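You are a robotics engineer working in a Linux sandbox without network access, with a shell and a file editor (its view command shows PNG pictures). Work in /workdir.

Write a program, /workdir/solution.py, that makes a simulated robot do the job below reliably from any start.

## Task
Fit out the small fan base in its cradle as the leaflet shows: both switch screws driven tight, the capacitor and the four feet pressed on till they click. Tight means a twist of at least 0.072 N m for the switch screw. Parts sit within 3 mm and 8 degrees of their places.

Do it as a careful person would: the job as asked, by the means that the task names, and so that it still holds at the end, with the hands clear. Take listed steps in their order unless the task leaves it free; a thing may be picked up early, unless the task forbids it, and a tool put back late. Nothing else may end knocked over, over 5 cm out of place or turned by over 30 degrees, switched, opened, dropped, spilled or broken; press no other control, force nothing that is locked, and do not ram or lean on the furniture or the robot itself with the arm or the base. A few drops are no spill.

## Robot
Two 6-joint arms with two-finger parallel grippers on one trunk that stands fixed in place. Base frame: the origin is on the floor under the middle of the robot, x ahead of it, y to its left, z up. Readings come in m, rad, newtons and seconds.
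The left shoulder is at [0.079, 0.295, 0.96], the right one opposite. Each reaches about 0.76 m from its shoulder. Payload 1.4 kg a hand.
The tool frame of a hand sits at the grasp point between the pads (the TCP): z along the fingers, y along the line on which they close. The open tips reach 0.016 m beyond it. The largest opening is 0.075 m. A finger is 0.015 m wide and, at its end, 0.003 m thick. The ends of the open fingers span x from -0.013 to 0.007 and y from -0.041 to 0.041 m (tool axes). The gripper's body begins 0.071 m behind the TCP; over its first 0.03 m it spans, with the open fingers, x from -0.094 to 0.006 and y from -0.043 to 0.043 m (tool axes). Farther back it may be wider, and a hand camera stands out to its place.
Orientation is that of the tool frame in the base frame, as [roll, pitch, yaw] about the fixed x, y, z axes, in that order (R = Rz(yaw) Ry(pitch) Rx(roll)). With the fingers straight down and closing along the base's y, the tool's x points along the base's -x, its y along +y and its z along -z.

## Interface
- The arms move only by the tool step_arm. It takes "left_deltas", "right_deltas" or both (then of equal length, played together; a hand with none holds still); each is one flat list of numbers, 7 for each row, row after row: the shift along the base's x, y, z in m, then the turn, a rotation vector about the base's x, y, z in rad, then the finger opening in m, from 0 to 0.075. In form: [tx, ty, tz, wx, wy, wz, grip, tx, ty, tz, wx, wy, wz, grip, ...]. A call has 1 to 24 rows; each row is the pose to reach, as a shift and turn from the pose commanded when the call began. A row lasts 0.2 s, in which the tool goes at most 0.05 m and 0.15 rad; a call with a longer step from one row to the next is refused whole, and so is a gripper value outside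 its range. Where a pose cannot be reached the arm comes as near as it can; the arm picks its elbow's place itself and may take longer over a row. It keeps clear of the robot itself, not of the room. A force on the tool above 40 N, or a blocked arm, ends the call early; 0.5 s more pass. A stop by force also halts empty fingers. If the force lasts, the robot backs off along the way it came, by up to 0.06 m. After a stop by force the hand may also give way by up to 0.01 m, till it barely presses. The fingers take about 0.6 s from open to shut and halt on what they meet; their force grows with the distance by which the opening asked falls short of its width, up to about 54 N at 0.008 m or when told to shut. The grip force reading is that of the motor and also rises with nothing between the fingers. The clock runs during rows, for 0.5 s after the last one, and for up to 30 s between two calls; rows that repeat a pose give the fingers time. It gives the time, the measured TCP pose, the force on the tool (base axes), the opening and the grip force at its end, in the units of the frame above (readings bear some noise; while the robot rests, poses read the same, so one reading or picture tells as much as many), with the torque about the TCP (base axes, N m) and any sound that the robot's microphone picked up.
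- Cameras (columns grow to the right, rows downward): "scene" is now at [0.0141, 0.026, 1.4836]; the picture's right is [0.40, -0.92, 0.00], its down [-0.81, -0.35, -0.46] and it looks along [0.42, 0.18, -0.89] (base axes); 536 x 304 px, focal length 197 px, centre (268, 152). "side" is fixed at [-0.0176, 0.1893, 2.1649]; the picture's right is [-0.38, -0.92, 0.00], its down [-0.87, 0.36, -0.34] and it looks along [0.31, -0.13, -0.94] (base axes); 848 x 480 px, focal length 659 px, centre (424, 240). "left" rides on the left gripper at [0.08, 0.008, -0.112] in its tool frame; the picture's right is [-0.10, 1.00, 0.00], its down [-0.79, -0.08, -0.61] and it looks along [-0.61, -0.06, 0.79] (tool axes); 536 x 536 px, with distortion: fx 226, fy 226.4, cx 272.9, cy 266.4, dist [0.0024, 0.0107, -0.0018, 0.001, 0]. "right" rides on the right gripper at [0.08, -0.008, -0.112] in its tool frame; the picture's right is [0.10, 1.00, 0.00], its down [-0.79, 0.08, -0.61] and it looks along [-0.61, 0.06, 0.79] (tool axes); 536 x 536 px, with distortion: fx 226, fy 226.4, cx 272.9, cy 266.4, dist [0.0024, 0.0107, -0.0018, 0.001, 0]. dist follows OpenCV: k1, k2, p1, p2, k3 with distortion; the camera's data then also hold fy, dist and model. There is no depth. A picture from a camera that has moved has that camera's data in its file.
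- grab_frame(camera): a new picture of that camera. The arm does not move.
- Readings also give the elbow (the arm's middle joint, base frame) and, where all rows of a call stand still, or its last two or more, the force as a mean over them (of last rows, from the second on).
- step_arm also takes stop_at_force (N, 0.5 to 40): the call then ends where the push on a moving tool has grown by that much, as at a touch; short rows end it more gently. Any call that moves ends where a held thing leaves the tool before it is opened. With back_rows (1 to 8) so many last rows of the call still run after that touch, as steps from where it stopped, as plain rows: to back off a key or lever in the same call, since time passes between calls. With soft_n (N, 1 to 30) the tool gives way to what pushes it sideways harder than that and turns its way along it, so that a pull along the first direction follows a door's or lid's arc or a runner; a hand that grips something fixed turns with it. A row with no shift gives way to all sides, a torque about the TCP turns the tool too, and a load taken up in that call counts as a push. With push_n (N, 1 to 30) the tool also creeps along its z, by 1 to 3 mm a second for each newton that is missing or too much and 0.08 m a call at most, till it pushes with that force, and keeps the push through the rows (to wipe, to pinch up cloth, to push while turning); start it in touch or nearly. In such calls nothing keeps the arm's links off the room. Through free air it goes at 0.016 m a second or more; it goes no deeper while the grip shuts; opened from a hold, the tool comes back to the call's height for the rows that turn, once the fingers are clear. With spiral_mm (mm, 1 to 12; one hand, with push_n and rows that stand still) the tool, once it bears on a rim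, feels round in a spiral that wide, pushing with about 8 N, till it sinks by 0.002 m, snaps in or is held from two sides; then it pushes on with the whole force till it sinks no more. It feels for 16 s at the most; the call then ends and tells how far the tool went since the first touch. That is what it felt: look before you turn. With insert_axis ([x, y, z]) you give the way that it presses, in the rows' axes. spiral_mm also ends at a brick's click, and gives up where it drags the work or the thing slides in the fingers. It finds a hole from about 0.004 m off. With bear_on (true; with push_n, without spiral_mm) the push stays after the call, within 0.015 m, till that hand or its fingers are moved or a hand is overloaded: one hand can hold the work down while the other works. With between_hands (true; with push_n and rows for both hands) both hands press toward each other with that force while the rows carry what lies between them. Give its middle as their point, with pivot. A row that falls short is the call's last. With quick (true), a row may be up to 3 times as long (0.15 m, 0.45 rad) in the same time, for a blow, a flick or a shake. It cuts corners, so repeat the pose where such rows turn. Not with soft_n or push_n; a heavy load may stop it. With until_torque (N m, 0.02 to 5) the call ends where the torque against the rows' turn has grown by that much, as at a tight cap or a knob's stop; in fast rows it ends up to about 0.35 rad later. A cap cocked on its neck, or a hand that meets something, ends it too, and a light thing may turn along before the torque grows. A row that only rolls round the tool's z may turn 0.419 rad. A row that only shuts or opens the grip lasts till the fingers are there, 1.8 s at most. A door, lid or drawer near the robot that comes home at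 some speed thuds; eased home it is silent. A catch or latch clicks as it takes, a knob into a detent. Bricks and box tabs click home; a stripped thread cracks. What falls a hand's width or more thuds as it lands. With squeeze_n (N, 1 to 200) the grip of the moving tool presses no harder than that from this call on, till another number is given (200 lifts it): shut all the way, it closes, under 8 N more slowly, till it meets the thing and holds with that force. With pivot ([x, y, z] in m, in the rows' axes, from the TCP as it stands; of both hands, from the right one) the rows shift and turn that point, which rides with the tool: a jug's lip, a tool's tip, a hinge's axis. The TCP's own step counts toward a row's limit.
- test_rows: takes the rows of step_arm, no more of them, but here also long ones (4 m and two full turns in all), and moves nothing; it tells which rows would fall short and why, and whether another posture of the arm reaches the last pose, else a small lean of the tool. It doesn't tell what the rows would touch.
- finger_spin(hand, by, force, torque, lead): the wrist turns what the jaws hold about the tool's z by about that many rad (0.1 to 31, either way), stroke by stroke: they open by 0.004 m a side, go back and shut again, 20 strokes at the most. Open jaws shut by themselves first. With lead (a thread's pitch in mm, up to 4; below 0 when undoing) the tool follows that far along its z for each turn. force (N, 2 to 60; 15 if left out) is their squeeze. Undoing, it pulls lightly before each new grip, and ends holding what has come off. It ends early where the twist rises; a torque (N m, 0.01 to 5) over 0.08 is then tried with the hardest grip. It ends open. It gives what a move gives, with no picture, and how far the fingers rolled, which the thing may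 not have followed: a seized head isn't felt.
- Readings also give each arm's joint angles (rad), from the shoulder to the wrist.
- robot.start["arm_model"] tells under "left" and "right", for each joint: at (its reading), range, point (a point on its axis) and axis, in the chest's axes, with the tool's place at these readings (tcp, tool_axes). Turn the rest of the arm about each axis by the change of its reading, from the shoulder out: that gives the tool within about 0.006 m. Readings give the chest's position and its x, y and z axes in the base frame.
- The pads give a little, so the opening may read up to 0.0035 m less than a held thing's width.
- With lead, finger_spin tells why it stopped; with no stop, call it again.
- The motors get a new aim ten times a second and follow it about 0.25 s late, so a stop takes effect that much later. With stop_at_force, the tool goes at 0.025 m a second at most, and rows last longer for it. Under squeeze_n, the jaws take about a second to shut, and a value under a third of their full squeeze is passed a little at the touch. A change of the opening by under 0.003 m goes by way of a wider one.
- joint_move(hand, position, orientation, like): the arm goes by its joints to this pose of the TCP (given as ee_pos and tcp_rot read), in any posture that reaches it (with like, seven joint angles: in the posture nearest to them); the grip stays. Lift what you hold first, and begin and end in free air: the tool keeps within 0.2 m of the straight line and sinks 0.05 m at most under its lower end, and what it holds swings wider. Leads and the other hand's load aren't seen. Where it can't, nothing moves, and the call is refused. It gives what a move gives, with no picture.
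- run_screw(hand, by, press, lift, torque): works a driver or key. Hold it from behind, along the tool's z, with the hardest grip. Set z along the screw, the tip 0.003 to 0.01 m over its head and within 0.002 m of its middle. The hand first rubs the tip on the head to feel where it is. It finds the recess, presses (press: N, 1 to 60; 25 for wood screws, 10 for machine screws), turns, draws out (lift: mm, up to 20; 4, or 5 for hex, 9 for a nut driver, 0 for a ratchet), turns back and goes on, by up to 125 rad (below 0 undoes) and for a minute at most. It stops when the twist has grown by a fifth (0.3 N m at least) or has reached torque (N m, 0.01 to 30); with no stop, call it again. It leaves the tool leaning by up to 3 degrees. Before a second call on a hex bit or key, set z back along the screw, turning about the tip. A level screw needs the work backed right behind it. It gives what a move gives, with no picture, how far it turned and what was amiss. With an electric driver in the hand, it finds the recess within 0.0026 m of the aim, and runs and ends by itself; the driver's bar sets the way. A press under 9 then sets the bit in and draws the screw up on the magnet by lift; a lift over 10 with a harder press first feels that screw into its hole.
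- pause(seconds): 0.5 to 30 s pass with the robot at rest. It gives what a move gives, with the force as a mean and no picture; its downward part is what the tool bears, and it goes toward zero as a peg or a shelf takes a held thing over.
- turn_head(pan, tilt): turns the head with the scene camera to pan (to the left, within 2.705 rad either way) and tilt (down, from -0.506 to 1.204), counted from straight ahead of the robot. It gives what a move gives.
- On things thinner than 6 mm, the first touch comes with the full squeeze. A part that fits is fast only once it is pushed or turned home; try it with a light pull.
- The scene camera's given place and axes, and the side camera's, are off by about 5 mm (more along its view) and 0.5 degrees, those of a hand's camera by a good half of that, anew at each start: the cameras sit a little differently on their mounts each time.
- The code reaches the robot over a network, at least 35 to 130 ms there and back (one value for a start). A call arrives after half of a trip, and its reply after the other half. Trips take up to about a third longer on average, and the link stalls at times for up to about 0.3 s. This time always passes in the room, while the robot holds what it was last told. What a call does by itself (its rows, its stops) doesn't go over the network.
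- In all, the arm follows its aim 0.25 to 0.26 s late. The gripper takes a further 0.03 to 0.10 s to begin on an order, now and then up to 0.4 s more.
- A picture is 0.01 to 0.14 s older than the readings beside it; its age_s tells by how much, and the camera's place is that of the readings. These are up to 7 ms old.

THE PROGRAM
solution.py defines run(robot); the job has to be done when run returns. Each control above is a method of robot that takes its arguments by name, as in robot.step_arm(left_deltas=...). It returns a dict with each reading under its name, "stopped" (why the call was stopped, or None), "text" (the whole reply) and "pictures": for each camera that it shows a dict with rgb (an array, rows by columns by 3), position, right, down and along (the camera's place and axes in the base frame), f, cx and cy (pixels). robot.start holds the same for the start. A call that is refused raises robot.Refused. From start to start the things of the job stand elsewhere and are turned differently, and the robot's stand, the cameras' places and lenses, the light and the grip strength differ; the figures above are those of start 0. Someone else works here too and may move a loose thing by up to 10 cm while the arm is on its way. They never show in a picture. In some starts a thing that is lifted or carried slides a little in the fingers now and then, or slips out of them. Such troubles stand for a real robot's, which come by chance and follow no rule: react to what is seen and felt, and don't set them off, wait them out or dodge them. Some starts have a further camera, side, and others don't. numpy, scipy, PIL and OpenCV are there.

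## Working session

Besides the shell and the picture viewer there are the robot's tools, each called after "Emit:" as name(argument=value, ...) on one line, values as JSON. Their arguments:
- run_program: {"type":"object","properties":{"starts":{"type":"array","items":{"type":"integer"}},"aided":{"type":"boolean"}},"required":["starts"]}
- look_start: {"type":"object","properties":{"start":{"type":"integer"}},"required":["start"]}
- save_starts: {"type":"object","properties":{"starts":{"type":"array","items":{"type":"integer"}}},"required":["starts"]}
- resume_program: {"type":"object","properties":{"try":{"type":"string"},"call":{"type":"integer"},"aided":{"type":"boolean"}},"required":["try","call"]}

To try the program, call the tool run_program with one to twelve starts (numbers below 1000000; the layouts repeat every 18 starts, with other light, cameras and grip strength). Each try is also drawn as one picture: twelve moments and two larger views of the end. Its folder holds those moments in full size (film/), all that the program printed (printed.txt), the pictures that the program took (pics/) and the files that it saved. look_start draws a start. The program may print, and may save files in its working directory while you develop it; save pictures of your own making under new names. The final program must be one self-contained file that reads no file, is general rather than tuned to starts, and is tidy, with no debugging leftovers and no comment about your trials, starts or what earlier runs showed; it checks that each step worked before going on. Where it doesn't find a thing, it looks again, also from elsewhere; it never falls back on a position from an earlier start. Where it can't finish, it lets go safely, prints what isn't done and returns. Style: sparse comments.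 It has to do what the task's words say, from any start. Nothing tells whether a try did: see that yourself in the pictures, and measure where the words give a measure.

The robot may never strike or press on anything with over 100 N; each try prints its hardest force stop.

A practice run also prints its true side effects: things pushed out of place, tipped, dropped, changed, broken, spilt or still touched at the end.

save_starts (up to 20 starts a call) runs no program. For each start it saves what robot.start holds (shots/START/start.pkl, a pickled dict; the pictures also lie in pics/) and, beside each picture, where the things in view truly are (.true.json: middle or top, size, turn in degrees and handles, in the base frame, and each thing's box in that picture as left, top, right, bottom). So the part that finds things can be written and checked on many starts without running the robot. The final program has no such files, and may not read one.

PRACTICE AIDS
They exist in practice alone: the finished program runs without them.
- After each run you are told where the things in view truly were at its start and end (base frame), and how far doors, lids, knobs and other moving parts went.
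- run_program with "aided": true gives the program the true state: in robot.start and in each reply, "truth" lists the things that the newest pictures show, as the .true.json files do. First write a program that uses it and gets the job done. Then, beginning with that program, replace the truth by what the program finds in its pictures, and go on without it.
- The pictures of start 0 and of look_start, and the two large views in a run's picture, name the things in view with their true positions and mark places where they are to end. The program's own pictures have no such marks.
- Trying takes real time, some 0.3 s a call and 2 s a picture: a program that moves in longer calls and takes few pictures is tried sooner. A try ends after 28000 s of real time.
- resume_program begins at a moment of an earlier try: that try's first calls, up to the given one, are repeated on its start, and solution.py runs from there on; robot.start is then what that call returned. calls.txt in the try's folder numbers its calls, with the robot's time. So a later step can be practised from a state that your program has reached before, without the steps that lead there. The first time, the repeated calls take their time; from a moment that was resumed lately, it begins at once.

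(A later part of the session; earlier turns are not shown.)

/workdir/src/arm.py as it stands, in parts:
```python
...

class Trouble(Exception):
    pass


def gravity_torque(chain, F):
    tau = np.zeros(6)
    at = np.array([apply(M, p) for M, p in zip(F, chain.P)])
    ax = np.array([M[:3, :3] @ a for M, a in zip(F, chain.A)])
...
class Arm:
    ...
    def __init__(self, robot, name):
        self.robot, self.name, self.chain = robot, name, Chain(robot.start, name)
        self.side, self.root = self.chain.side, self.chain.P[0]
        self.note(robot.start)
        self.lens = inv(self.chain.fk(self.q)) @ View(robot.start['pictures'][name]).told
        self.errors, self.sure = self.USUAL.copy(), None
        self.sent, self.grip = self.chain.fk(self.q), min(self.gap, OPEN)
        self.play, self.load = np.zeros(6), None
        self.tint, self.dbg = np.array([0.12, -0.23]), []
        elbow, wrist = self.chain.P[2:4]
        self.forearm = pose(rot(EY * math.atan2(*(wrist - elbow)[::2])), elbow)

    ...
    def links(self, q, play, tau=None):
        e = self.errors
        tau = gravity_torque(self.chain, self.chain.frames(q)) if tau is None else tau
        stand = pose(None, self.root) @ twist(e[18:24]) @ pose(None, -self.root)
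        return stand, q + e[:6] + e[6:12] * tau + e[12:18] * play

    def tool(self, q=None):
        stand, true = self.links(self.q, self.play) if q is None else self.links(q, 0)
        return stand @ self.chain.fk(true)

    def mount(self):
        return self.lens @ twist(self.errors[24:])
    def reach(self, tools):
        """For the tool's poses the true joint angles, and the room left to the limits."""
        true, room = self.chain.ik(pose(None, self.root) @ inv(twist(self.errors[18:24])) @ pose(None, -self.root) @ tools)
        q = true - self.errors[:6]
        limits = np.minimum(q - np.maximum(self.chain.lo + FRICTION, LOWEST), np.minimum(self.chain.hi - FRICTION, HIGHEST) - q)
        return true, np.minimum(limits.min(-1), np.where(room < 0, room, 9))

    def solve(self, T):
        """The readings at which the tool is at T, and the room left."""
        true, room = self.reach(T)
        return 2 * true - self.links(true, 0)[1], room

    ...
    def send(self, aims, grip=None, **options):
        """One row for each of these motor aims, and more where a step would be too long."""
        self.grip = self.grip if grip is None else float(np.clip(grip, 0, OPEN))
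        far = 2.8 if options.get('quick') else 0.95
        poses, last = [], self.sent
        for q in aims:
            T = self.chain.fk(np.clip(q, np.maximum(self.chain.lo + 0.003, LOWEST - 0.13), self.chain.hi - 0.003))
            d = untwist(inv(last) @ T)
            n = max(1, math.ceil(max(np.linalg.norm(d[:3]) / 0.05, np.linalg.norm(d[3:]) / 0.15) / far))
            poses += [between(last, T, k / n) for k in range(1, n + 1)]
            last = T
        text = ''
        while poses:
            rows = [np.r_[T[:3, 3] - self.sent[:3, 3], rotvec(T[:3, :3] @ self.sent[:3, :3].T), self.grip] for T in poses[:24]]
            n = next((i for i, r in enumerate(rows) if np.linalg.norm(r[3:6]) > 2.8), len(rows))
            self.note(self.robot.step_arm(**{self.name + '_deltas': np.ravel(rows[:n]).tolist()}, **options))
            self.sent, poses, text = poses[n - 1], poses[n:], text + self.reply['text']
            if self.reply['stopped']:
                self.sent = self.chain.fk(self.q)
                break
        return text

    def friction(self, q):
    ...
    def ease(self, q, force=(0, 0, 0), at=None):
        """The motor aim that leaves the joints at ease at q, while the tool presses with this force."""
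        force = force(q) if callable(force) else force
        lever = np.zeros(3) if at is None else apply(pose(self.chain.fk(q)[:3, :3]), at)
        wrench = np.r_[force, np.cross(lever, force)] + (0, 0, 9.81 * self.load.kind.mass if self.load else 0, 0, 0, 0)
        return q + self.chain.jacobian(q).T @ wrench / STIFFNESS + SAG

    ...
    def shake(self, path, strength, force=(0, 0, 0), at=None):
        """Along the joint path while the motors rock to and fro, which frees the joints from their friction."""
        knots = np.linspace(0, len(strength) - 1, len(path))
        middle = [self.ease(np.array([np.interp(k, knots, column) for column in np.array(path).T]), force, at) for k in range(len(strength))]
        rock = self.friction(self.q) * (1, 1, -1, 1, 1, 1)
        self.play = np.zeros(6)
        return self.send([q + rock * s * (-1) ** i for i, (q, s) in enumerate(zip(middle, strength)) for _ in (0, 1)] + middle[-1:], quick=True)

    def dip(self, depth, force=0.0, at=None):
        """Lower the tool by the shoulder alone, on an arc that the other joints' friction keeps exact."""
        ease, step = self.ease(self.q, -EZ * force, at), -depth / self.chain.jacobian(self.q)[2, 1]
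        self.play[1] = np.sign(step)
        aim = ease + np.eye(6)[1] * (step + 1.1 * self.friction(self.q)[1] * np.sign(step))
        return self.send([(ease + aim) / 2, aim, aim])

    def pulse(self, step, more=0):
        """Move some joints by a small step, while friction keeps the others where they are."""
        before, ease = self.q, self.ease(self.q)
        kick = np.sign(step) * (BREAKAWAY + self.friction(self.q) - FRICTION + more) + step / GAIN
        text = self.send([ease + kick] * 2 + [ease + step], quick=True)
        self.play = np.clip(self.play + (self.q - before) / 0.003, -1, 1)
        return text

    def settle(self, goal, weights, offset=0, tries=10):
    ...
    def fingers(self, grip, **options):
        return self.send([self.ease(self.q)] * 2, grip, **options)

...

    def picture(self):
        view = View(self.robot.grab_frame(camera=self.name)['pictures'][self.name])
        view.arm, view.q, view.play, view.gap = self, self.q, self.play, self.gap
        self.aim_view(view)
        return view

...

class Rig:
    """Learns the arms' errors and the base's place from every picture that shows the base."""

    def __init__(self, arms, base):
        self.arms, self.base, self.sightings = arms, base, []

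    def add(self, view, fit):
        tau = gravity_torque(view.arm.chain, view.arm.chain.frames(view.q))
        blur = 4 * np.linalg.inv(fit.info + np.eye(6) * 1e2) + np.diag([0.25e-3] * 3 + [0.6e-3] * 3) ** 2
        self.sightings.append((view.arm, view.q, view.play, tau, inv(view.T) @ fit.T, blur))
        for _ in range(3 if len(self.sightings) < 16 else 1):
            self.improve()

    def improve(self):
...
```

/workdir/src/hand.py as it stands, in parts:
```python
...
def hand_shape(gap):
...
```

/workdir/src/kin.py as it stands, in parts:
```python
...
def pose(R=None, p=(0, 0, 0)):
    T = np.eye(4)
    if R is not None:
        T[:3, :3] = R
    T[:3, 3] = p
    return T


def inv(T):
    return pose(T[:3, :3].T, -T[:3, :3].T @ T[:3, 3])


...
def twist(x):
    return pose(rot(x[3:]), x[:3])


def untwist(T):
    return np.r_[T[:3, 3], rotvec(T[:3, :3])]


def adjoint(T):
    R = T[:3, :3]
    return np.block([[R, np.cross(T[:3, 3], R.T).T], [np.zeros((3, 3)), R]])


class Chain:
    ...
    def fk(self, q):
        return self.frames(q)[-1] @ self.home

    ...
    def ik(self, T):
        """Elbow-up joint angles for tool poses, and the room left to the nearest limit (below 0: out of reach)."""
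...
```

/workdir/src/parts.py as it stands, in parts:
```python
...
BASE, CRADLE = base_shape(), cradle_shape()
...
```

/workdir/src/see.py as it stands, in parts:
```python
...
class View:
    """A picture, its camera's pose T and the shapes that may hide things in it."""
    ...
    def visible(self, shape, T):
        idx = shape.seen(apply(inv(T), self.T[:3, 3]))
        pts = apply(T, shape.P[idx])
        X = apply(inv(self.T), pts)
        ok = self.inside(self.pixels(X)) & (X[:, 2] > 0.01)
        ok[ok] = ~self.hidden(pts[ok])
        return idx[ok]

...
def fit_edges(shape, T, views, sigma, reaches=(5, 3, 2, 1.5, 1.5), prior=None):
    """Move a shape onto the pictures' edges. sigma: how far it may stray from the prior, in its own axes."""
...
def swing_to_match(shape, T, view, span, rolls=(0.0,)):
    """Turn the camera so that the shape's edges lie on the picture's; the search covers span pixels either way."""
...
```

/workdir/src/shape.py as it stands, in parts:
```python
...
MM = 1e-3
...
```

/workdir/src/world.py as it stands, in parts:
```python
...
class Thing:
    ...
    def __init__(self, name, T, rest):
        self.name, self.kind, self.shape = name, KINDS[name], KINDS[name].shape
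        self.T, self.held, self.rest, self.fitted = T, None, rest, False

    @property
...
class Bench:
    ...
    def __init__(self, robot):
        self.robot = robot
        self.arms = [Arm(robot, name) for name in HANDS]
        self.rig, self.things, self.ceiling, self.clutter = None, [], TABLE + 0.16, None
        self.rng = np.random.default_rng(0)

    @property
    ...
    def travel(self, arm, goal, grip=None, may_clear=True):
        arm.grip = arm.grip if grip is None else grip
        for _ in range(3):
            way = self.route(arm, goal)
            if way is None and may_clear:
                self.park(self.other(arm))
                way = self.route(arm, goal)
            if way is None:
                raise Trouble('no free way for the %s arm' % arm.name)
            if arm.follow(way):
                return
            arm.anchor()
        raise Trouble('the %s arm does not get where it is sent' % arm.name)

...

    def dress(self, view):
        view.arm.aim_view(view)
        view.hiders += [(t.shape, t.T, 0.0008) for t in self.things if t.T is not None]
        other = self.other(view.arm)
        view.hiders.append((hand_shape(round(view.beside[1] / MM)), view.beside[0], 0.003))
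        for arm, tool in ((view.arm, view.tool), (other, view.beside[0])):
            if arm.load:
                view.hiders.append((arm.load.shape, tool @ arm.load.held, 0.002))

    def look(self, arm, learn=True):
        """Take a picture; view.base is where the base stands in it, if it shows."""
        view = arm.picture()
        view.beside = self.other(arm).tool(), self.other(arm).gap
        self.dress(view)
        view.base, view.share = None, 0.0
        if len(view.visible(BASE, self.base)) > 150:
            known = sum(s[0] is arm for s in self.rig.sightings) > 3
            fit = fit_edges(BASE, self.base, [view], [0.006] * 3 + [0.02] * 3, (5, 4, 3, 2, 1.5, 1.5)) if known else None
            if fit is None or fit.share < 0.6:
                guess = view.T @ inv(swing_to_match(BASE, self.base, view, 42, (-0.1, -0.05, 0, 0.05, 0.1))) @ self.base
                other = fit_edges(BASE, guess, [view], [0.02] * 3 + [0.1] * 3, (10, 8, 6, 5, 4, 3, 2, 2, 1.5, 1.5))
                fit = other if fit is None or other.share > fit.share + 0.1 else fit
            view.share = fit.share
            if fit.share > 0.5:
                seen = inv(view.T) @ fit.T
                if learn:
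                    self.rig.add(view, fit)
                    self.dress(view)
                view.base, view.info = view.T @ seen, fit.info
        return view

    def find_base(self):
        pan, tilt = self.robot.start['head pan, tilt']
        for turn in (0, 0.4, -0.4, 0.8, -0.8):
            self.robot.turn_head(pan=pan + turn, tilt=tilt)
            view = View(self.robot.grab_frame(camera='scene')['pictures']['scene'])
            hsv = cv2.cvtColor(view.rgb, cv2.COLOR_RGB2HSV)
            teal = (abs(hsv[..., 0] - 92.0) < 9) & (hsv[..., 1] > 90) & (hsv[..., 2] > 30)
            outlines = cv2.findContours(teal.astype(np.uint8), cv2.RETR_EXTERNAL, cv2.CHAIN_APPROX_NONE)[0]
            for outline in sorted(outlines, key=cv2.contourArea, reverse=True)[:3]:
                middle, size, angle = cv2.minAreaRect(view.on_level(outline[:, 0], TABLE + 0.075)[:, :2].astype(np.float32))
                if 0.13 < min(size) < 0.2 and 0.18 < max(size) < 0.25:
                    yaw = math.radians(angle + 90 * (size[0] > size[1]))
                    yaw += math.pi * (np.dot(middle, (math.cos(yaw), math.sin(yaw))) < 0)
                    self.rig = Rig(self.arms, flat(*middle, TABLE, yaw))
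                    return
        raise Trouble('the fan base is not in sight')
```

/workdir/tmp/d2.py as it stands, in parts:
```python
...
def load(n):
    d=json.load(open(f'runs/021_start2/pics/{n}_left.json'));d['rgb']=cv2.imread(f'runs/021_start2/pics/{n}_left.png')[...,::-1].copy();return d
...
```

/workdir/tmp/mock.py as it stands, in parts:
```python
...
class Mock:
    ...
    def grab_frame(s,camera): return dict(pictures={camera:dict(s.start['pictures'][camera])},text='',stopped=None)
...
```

```bash
cd /workdir; ls runs/017_start50/pics; cat tmp/st.py; cat tmp/crop.py
```

```text
000_left.json
000_left.png
000_right.json
000_right.png
000_scene.json
000_scene.png
000_side.json
000_side.png
007_scene.json
007_scene.png
009_left.json
009_left.png
012_left.json
012_left.png
015_left.json
015_left.png
017_left.json
017_left.png
020_left.json
020_left.png
022_left.json
022_left.png
024_left.json
024_left.png
027_left.json
027_left.png
029_left.json
029_left.png
037_right.json
037_right.png
039_right.json
039_right.png
043_right.json
043_right.png
046_right.json
046_right.png
048_right.json
048_right.png
051_right.json
051_right.png
053_right.json
053_right.png
055_right.json
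055_right.png
061_right.json
061_right.png
066_left.json
066_left.png
071_left.json
071_left.png
078_left.json
078_left.png
086_left.json
086_left.png
093_left.json
093_left.png
104_left.json
104_left.png
114_left.json
114_left.png
118_left.json
118_left.png
133_left.json
133_left.png
import sys,glob,os
__name__='x'
for f in 'kin shape see parts hand kinds arm world find plan handle screw job devlog'.split():
    if os.path.exists(f'/workdir/src/{f}.py'): exec(open(f'/workdir/src/{f}.py').read())
def state(run,tag):
    return thaw(None,pickle.load(open(glob.glob(f'/workdir/runs/{run}*/state_{tag}.pkl')[0],'rb')))
def log(run): return pickle.load(open(glob.glob(f'/workdir/runs/{run}*/log.pkl')[0],'rb'))
import sys,cv2,numpy as np
# usage: crop.py out scale file:x0,y0,x1,y1 ...   (coordinates in the picture turned by 180)
out=sys.argv[1];S=int(sys.argv[2]);T=[]
for a in sys.argv[3:]:
    f,b=a.split(':');x0,y0,x1,y1=map(int,b.split(','))
    im=cv2.imread(f)
    if im.shape[0]==536: im=im[::-1,::-1]
    c=im[y0:y1,x0:x1].astype(np.float32); c=np.clip(c*235/np.percentile(c,99.5),0,255).astype(np.uint8)
    k=S/max(c.shape[:2]);c=cv2.resize(c,None,fx=k,fy=k,interpolation=cv2.INTER_CUBIC)
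    t=np.zeros((S,S,3),np.uint8);t[:c.shape[0],:c.shape[1]]=c[:S,:S];T.append(t)
n=int(np.ceil(np.sqrt(len(T))))
while len(T)%n: T.append(T[0]*0)
cv2.imwrite(out,np.vstack([np.hstack(T[i:i+n]) for i in range(0,len(T),n)]))
```

```bash
cd /workdir; R=runs/017_start50/pics; python tmp/crop.py tmp/c.png 620 $R/086_left.png:0,0,536,536 $R/093_left.png:0,0,536,536 $R/104_left.png:0,0,536,536 $R/133_left.png:0,0,536,536
```

```text
(no output)
```

View /workdir/tmp/c.png

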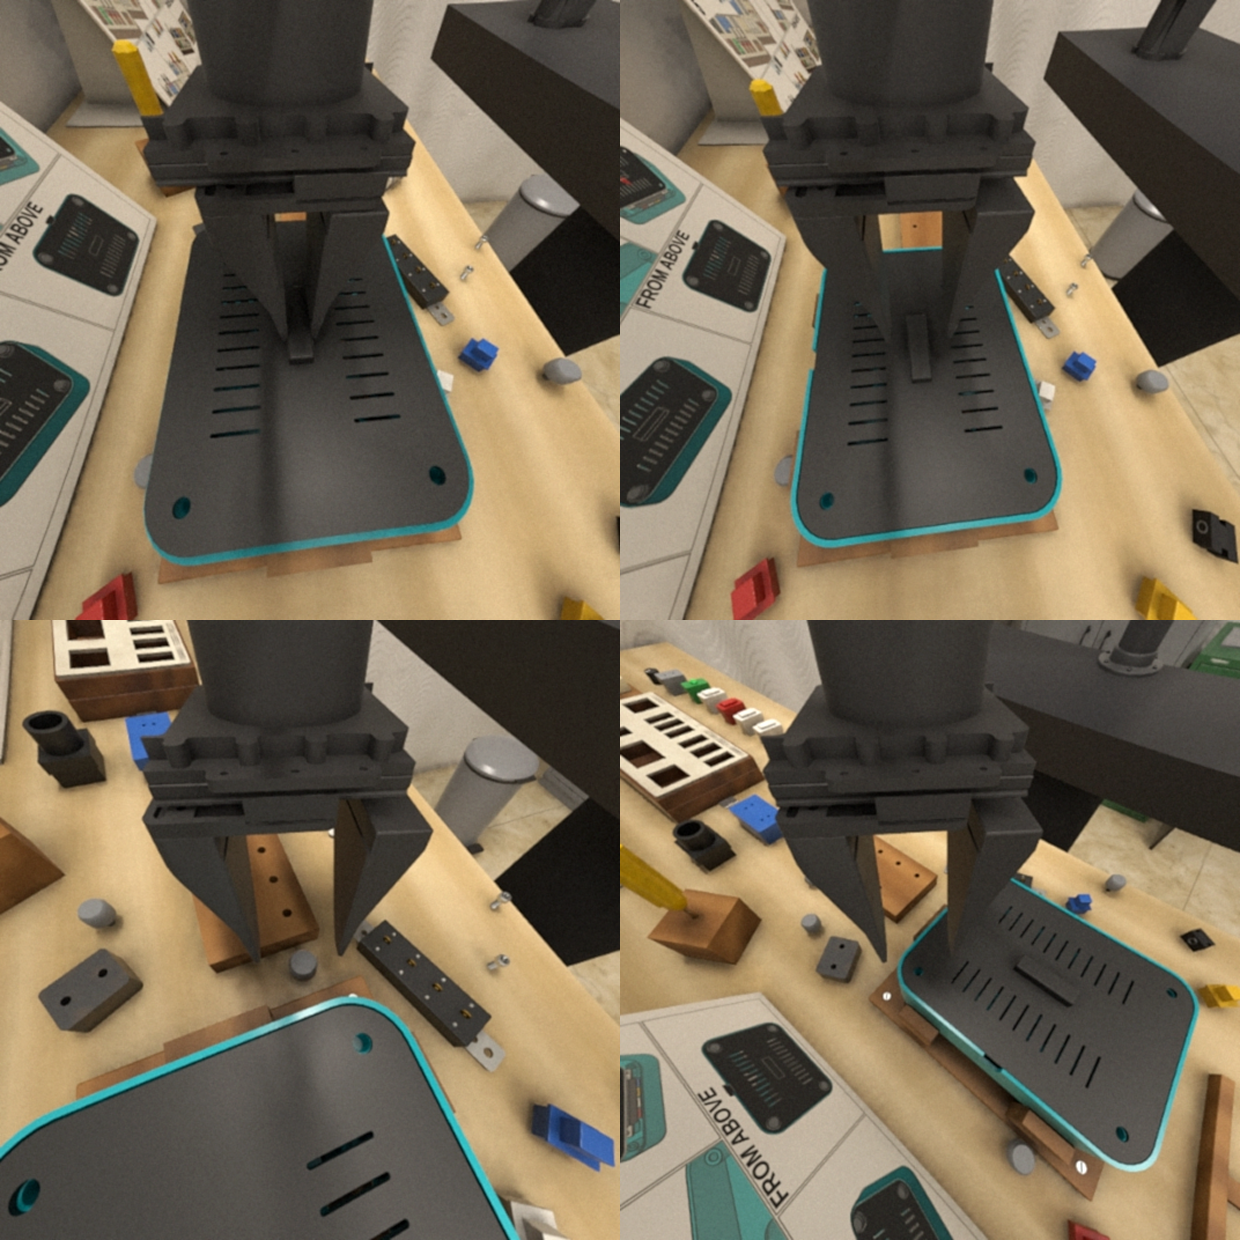

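```bash
cd /workdir; cp -r src src_v1; python - <<'EOF'
import re
def sub(f,a,b,n=1):
    s=open(f).read(); assert a in s,(f,a); open(f,'w').write(s.replace(a,b,n))
A='src/arm.py'
sub(A,'''class Trouble(Exception):
    pass
''','''class Trouble(Exception):
    pass


class Dropped(Trouble):
    pass
''')
sub(A,'''        self.play, self.load = np.zeros(6), None
''','''        self.play, self.fix, self.load, self.clicks = np.zeros(6), np.eye(4), None, 0
''')
sub(A,'''        return stand @ self.chain.fk(true)

    def mount''','''        return self.fix @ stand @ self.chain.fk(true)

    def mount''')
sub(A,'''        true, room = self.chain.ik(pose(None, self.root) @ inv(twist(self.errors[18:24])) @ pose(None, -self.root) @ tools)
''','''        true, room = self.chain.ik(pose(None, self.root) @ inv(self.fix @ pose(None, self.root) @ twist(self.errors[18:24])) @ tools)
''')
sub(A,'''        text = ''
        while poses:''','''        while poses:''')
sub(A,'''            self.sent, poses, text = poses[n - 1], poses[n:], text + self.reply['text']
            if self.reply['stopped']:
                self.sent = self.chain.fk(self.q)
                break
        return text
''','''            self.sent, poses = poses[n - 1], poses[n:]
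            self.clicks += 'snap' in self.reply['text']
            if self.reply['stopped']:
                self.sent, poses = self.chain.fk(self.q), []
            if self.load and self.gap < 0.002:
                raise Dropped('the %s has slipped out' % self.load.name)
''')
sub(A,'''        return self.send([q + rock''','''        self.send([q + rock''')
sub(A,'''        return self.send([(ease + aim) / 2, aim, aim])''','''        self.send([(ease + aim) / 2, aim, aim])''')
sub(A,'''        text = self.send([ease + kick]''','''        self.send([ease + kick]''')
sub(A,'''        self.play = np.clip(self.play + (self.q - before) / 0.003, -1, 1)
        return text
''','''        self.play = np.clip(self.play + (self.q - before) / 0.003, -1, 1)
''')
sub(A,'''        return self.send([self.ease(self.q)] * 2, grip, **options)''','''        self.send([self.ease(self.q)] * 2, grip, **options)''')
s=open(A).read()
i=s.index('    def picture(self):');j=s.index('class Rig:')
s=s[:i].rstrip('\n')+'\n\n\n'+s[j:]
open(A,'w').write(s)
Wd='src/world.py'
s=open(Wd).read()
i=s.index('    def dress(self, view):');j=s.index('    def find_base(self):')
s=s[:i]+'''    def dress(self, view):
        """Work out where the camera was, by the joints and by the base in the picture, and what may hide things from it."""
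        arm = view.arm
        stand, true = arm.links(view.q, view.play)
        tool = stand @ arm.chain.fk(true)
        view.fix = view.earlier
        if view.seen is not None:
            A = adjoint(pose(None, -tool[:3, 3]) @ self.base)
            stiff = A.T @ np.diag(1 / np.square([0.003] * 3 + [0.008] * 3)) @ A
            now, before = (untwist(inv(self.base) @ T) for T in (tool @ arm.mount() @ view.seen, inv(view.earlier) @ self.base))
            x = np.linalg.solve(view.info / 4 + 3 * stiff, view.info / 4 @ now + 2 * stiff @ before)
            view.fix = self.base @ inv(self.base @ twist(x))
        view.tool = view.fix @ tool
        view.T = view.tool @ arm.mount()
        view.hiders = [(hand_shape(round(view.gap / MM)), view.tool, 0.0012), (hand_shape(round(view.beside[1] / MM)), view.beside[0], 0.003)]
        view.hiders += [(t.shape, t.T, -0.0003 if t.name == 'plate' else 0.0008) for t in self.things if t.T is not None]
        view.load = view.tool @ arm.load.held if arm.load else None
        if arm.load:
            view.hiders.append((arm.load.shape, view.load, 0.0012))

    def look(self, arm):
        view = View(self.robot.grab_frame(camera=arm.name)['pictures'][arm.name])
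        view.arm, view.q, view.play, view.gap, view.earlier = arm, arm.q, arm.play, arm.gap, arm.fix
        view.beside, view.seen, view.share = (self.other(arm).tool(), self.other(arm).gap), None, 0.0
        self.dress(view)
        if len(view.visible(BASE, self.base)) > (150 if self.learning else 60):
            known = sum(s[0] is arm for s in self.rig.sightings) > 3
            fit = fit_edges(BASE, self.base, [view], [0.006] * 3 + [0.02] * 3, (5, 4, 3, 2, 1.5, 1.5)) if known else None
            if fit is None or fit.share < 0.6:
                search = (42, (-0.1, -0.05, 0, 0.05, 0.1)) if self.learning else (15,)
                guess = view.T @ inv(swing_to_match(BASE, self.base, view, *search)) @ self.base
                other = fit_edges(BASE, guess, [view], [0.02] * 3 + [0.1] * 3, (10, 8, 6, 5, 4, 3, 2, 2, 1.5, 1.5)) if self.learning else \\
                    fit_edges(BASE, guess, [view], [0.006] * 3 + [0.02] * 3, (6, 5, 4, 3, 2, 1.5, 1.5), self.base)
                fit = other if fit is None or other.share > fit.share + 0.1 else fit
            view.share = fit.share
            if fit.share > 0.5:
                view.seen, view.info = inv(view.T) @ fit.T, fit.info
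                if self.learning:
                    self.rig.add(view, fit)
                self.dress(view)
        arm.fix = view.fix
        view.hiders += [(BASE, self.base, 0), (CRADLE, self.base, 0)]
        return view

'''+s[j:]
s=s.replace("        self.rng = np.random.default_rng(0)\n","        self.rng, self.learning = np.random.default_rng(0), True\n")
s=s.replace('''        self.T, self.held, self.rest, self.fitted = T, None, rest, False
''','''        self.T, self.held, self.rest, self.fitted = T, None, rest, False
''')
open(Wd,'w').write(s)
sub('src/find.py','''    for _ in range(3):
        bench.rig.improve()
''','''    for _ in range(3):
        bench.rig.improve()
    bench.learning = False
''')
EOF
cat tmp/g3.py; grep -l "tb%d\|tb{" tmp/*.py; ls runs | sed 's/_.*//' | uniq -c | tr '\n' ' '
```

```text
exec(open('tmp/st.py').read())
def tb(st): return thaw(None,pickle.load(open(f'tmp/tb{st}.pkl','rb')))
HARD=[(0,130,-111),(1,96,129),(3,103,-64),(4,131,112),(4,116,-64),(5,124,-154),(7,124,-149),(7,69,-154),(8,87,-172),(11,121,-12),(12,109,72),(13,98,138),(13,106,-162),(13,107,-47),(15,120,-20),(16,137,-51)]
rng=np.random.default_rng(0)
for st,x,y in HARD:
    W=tb(st);W.clutter=None;t=min(W.things,key=lambda t:np.linalg.norm(apply(inv(W.base),t.at)[:2]*1e3-(x,y)));W.things=[t]
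    pts=apply(t.T,t.shape.hull);top=pts[:,2].max();res=[]
    for a in W.arms:
        n=150000;u=rng.uniform
        head=math.atan2(*(t.at-a.root)[1::-1])
        ang=np.c_[head+u(-2.6,2.6,n),u(-1.2,1.2,n),u(-0.9,0.9,n)]
        R=Rotation.from_euler('ZYX',ang).as_matrix()@DOWN
        point=np.r_[t.at[:2],top-0.003]+(u(-1,1,(n,3))*(1,1,0))*(0.001 if t.name=='screw' else 0.004)
        T=np.tile(np.eye(4),(n,1,1));T[:,:3,:3]=R;T[:,:3,3]=point-R@np.array([0.0,0,0.0135])
        q,room=a.reach(T);ok=np.nonzero(room>0.01)[0]
        ok=ok[np.argsort(abs(ang[ok,2]))][:6000]
        if not len(ok): res.append('out');continue
        hi=pts[pts[:,2]>top-0.012];w=np.ptp(R[ok][:,:,1]@hi.T,axis=1)*1e3;cl=np.zeros(len(ok))
        for g in np.unique(np.ceil(w/3)*3):
            m=np.ceil(w/3)*3==g;cl[m]=W.room(a,T[ok[m]],hand_balls(int(g)+4,a.side),but=t,alone=True)
        good=ok[cl>0.002]
        if len(good):
            k=good[0];res.append('roll %.0f lean %.0f yaw %.0f q2 %.2f (%d; best clear %.0f)'%(*np.degrees([ang[k,2],-ang[k,1],wrap(ang[k,0]-head)]),q[k,2],len(good),cl.max()*1e3))
        else: res.append('clear %.1f'%(cl.max()*1e3))
    print(st,t.name,(x,y),res,flush=True)
tmp/g1.py
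tmp/g2.py
tmp/g3.py
      1 002       1 003       1 004       4 005       5 006       1 007       9 008       9 009       1 010       1 011      12 012       6 013       8 014       1 015       4 016      10 017       5 018       6 019       1 020       1 021       1 022       1 023       1 024       1 025       1 026 
```

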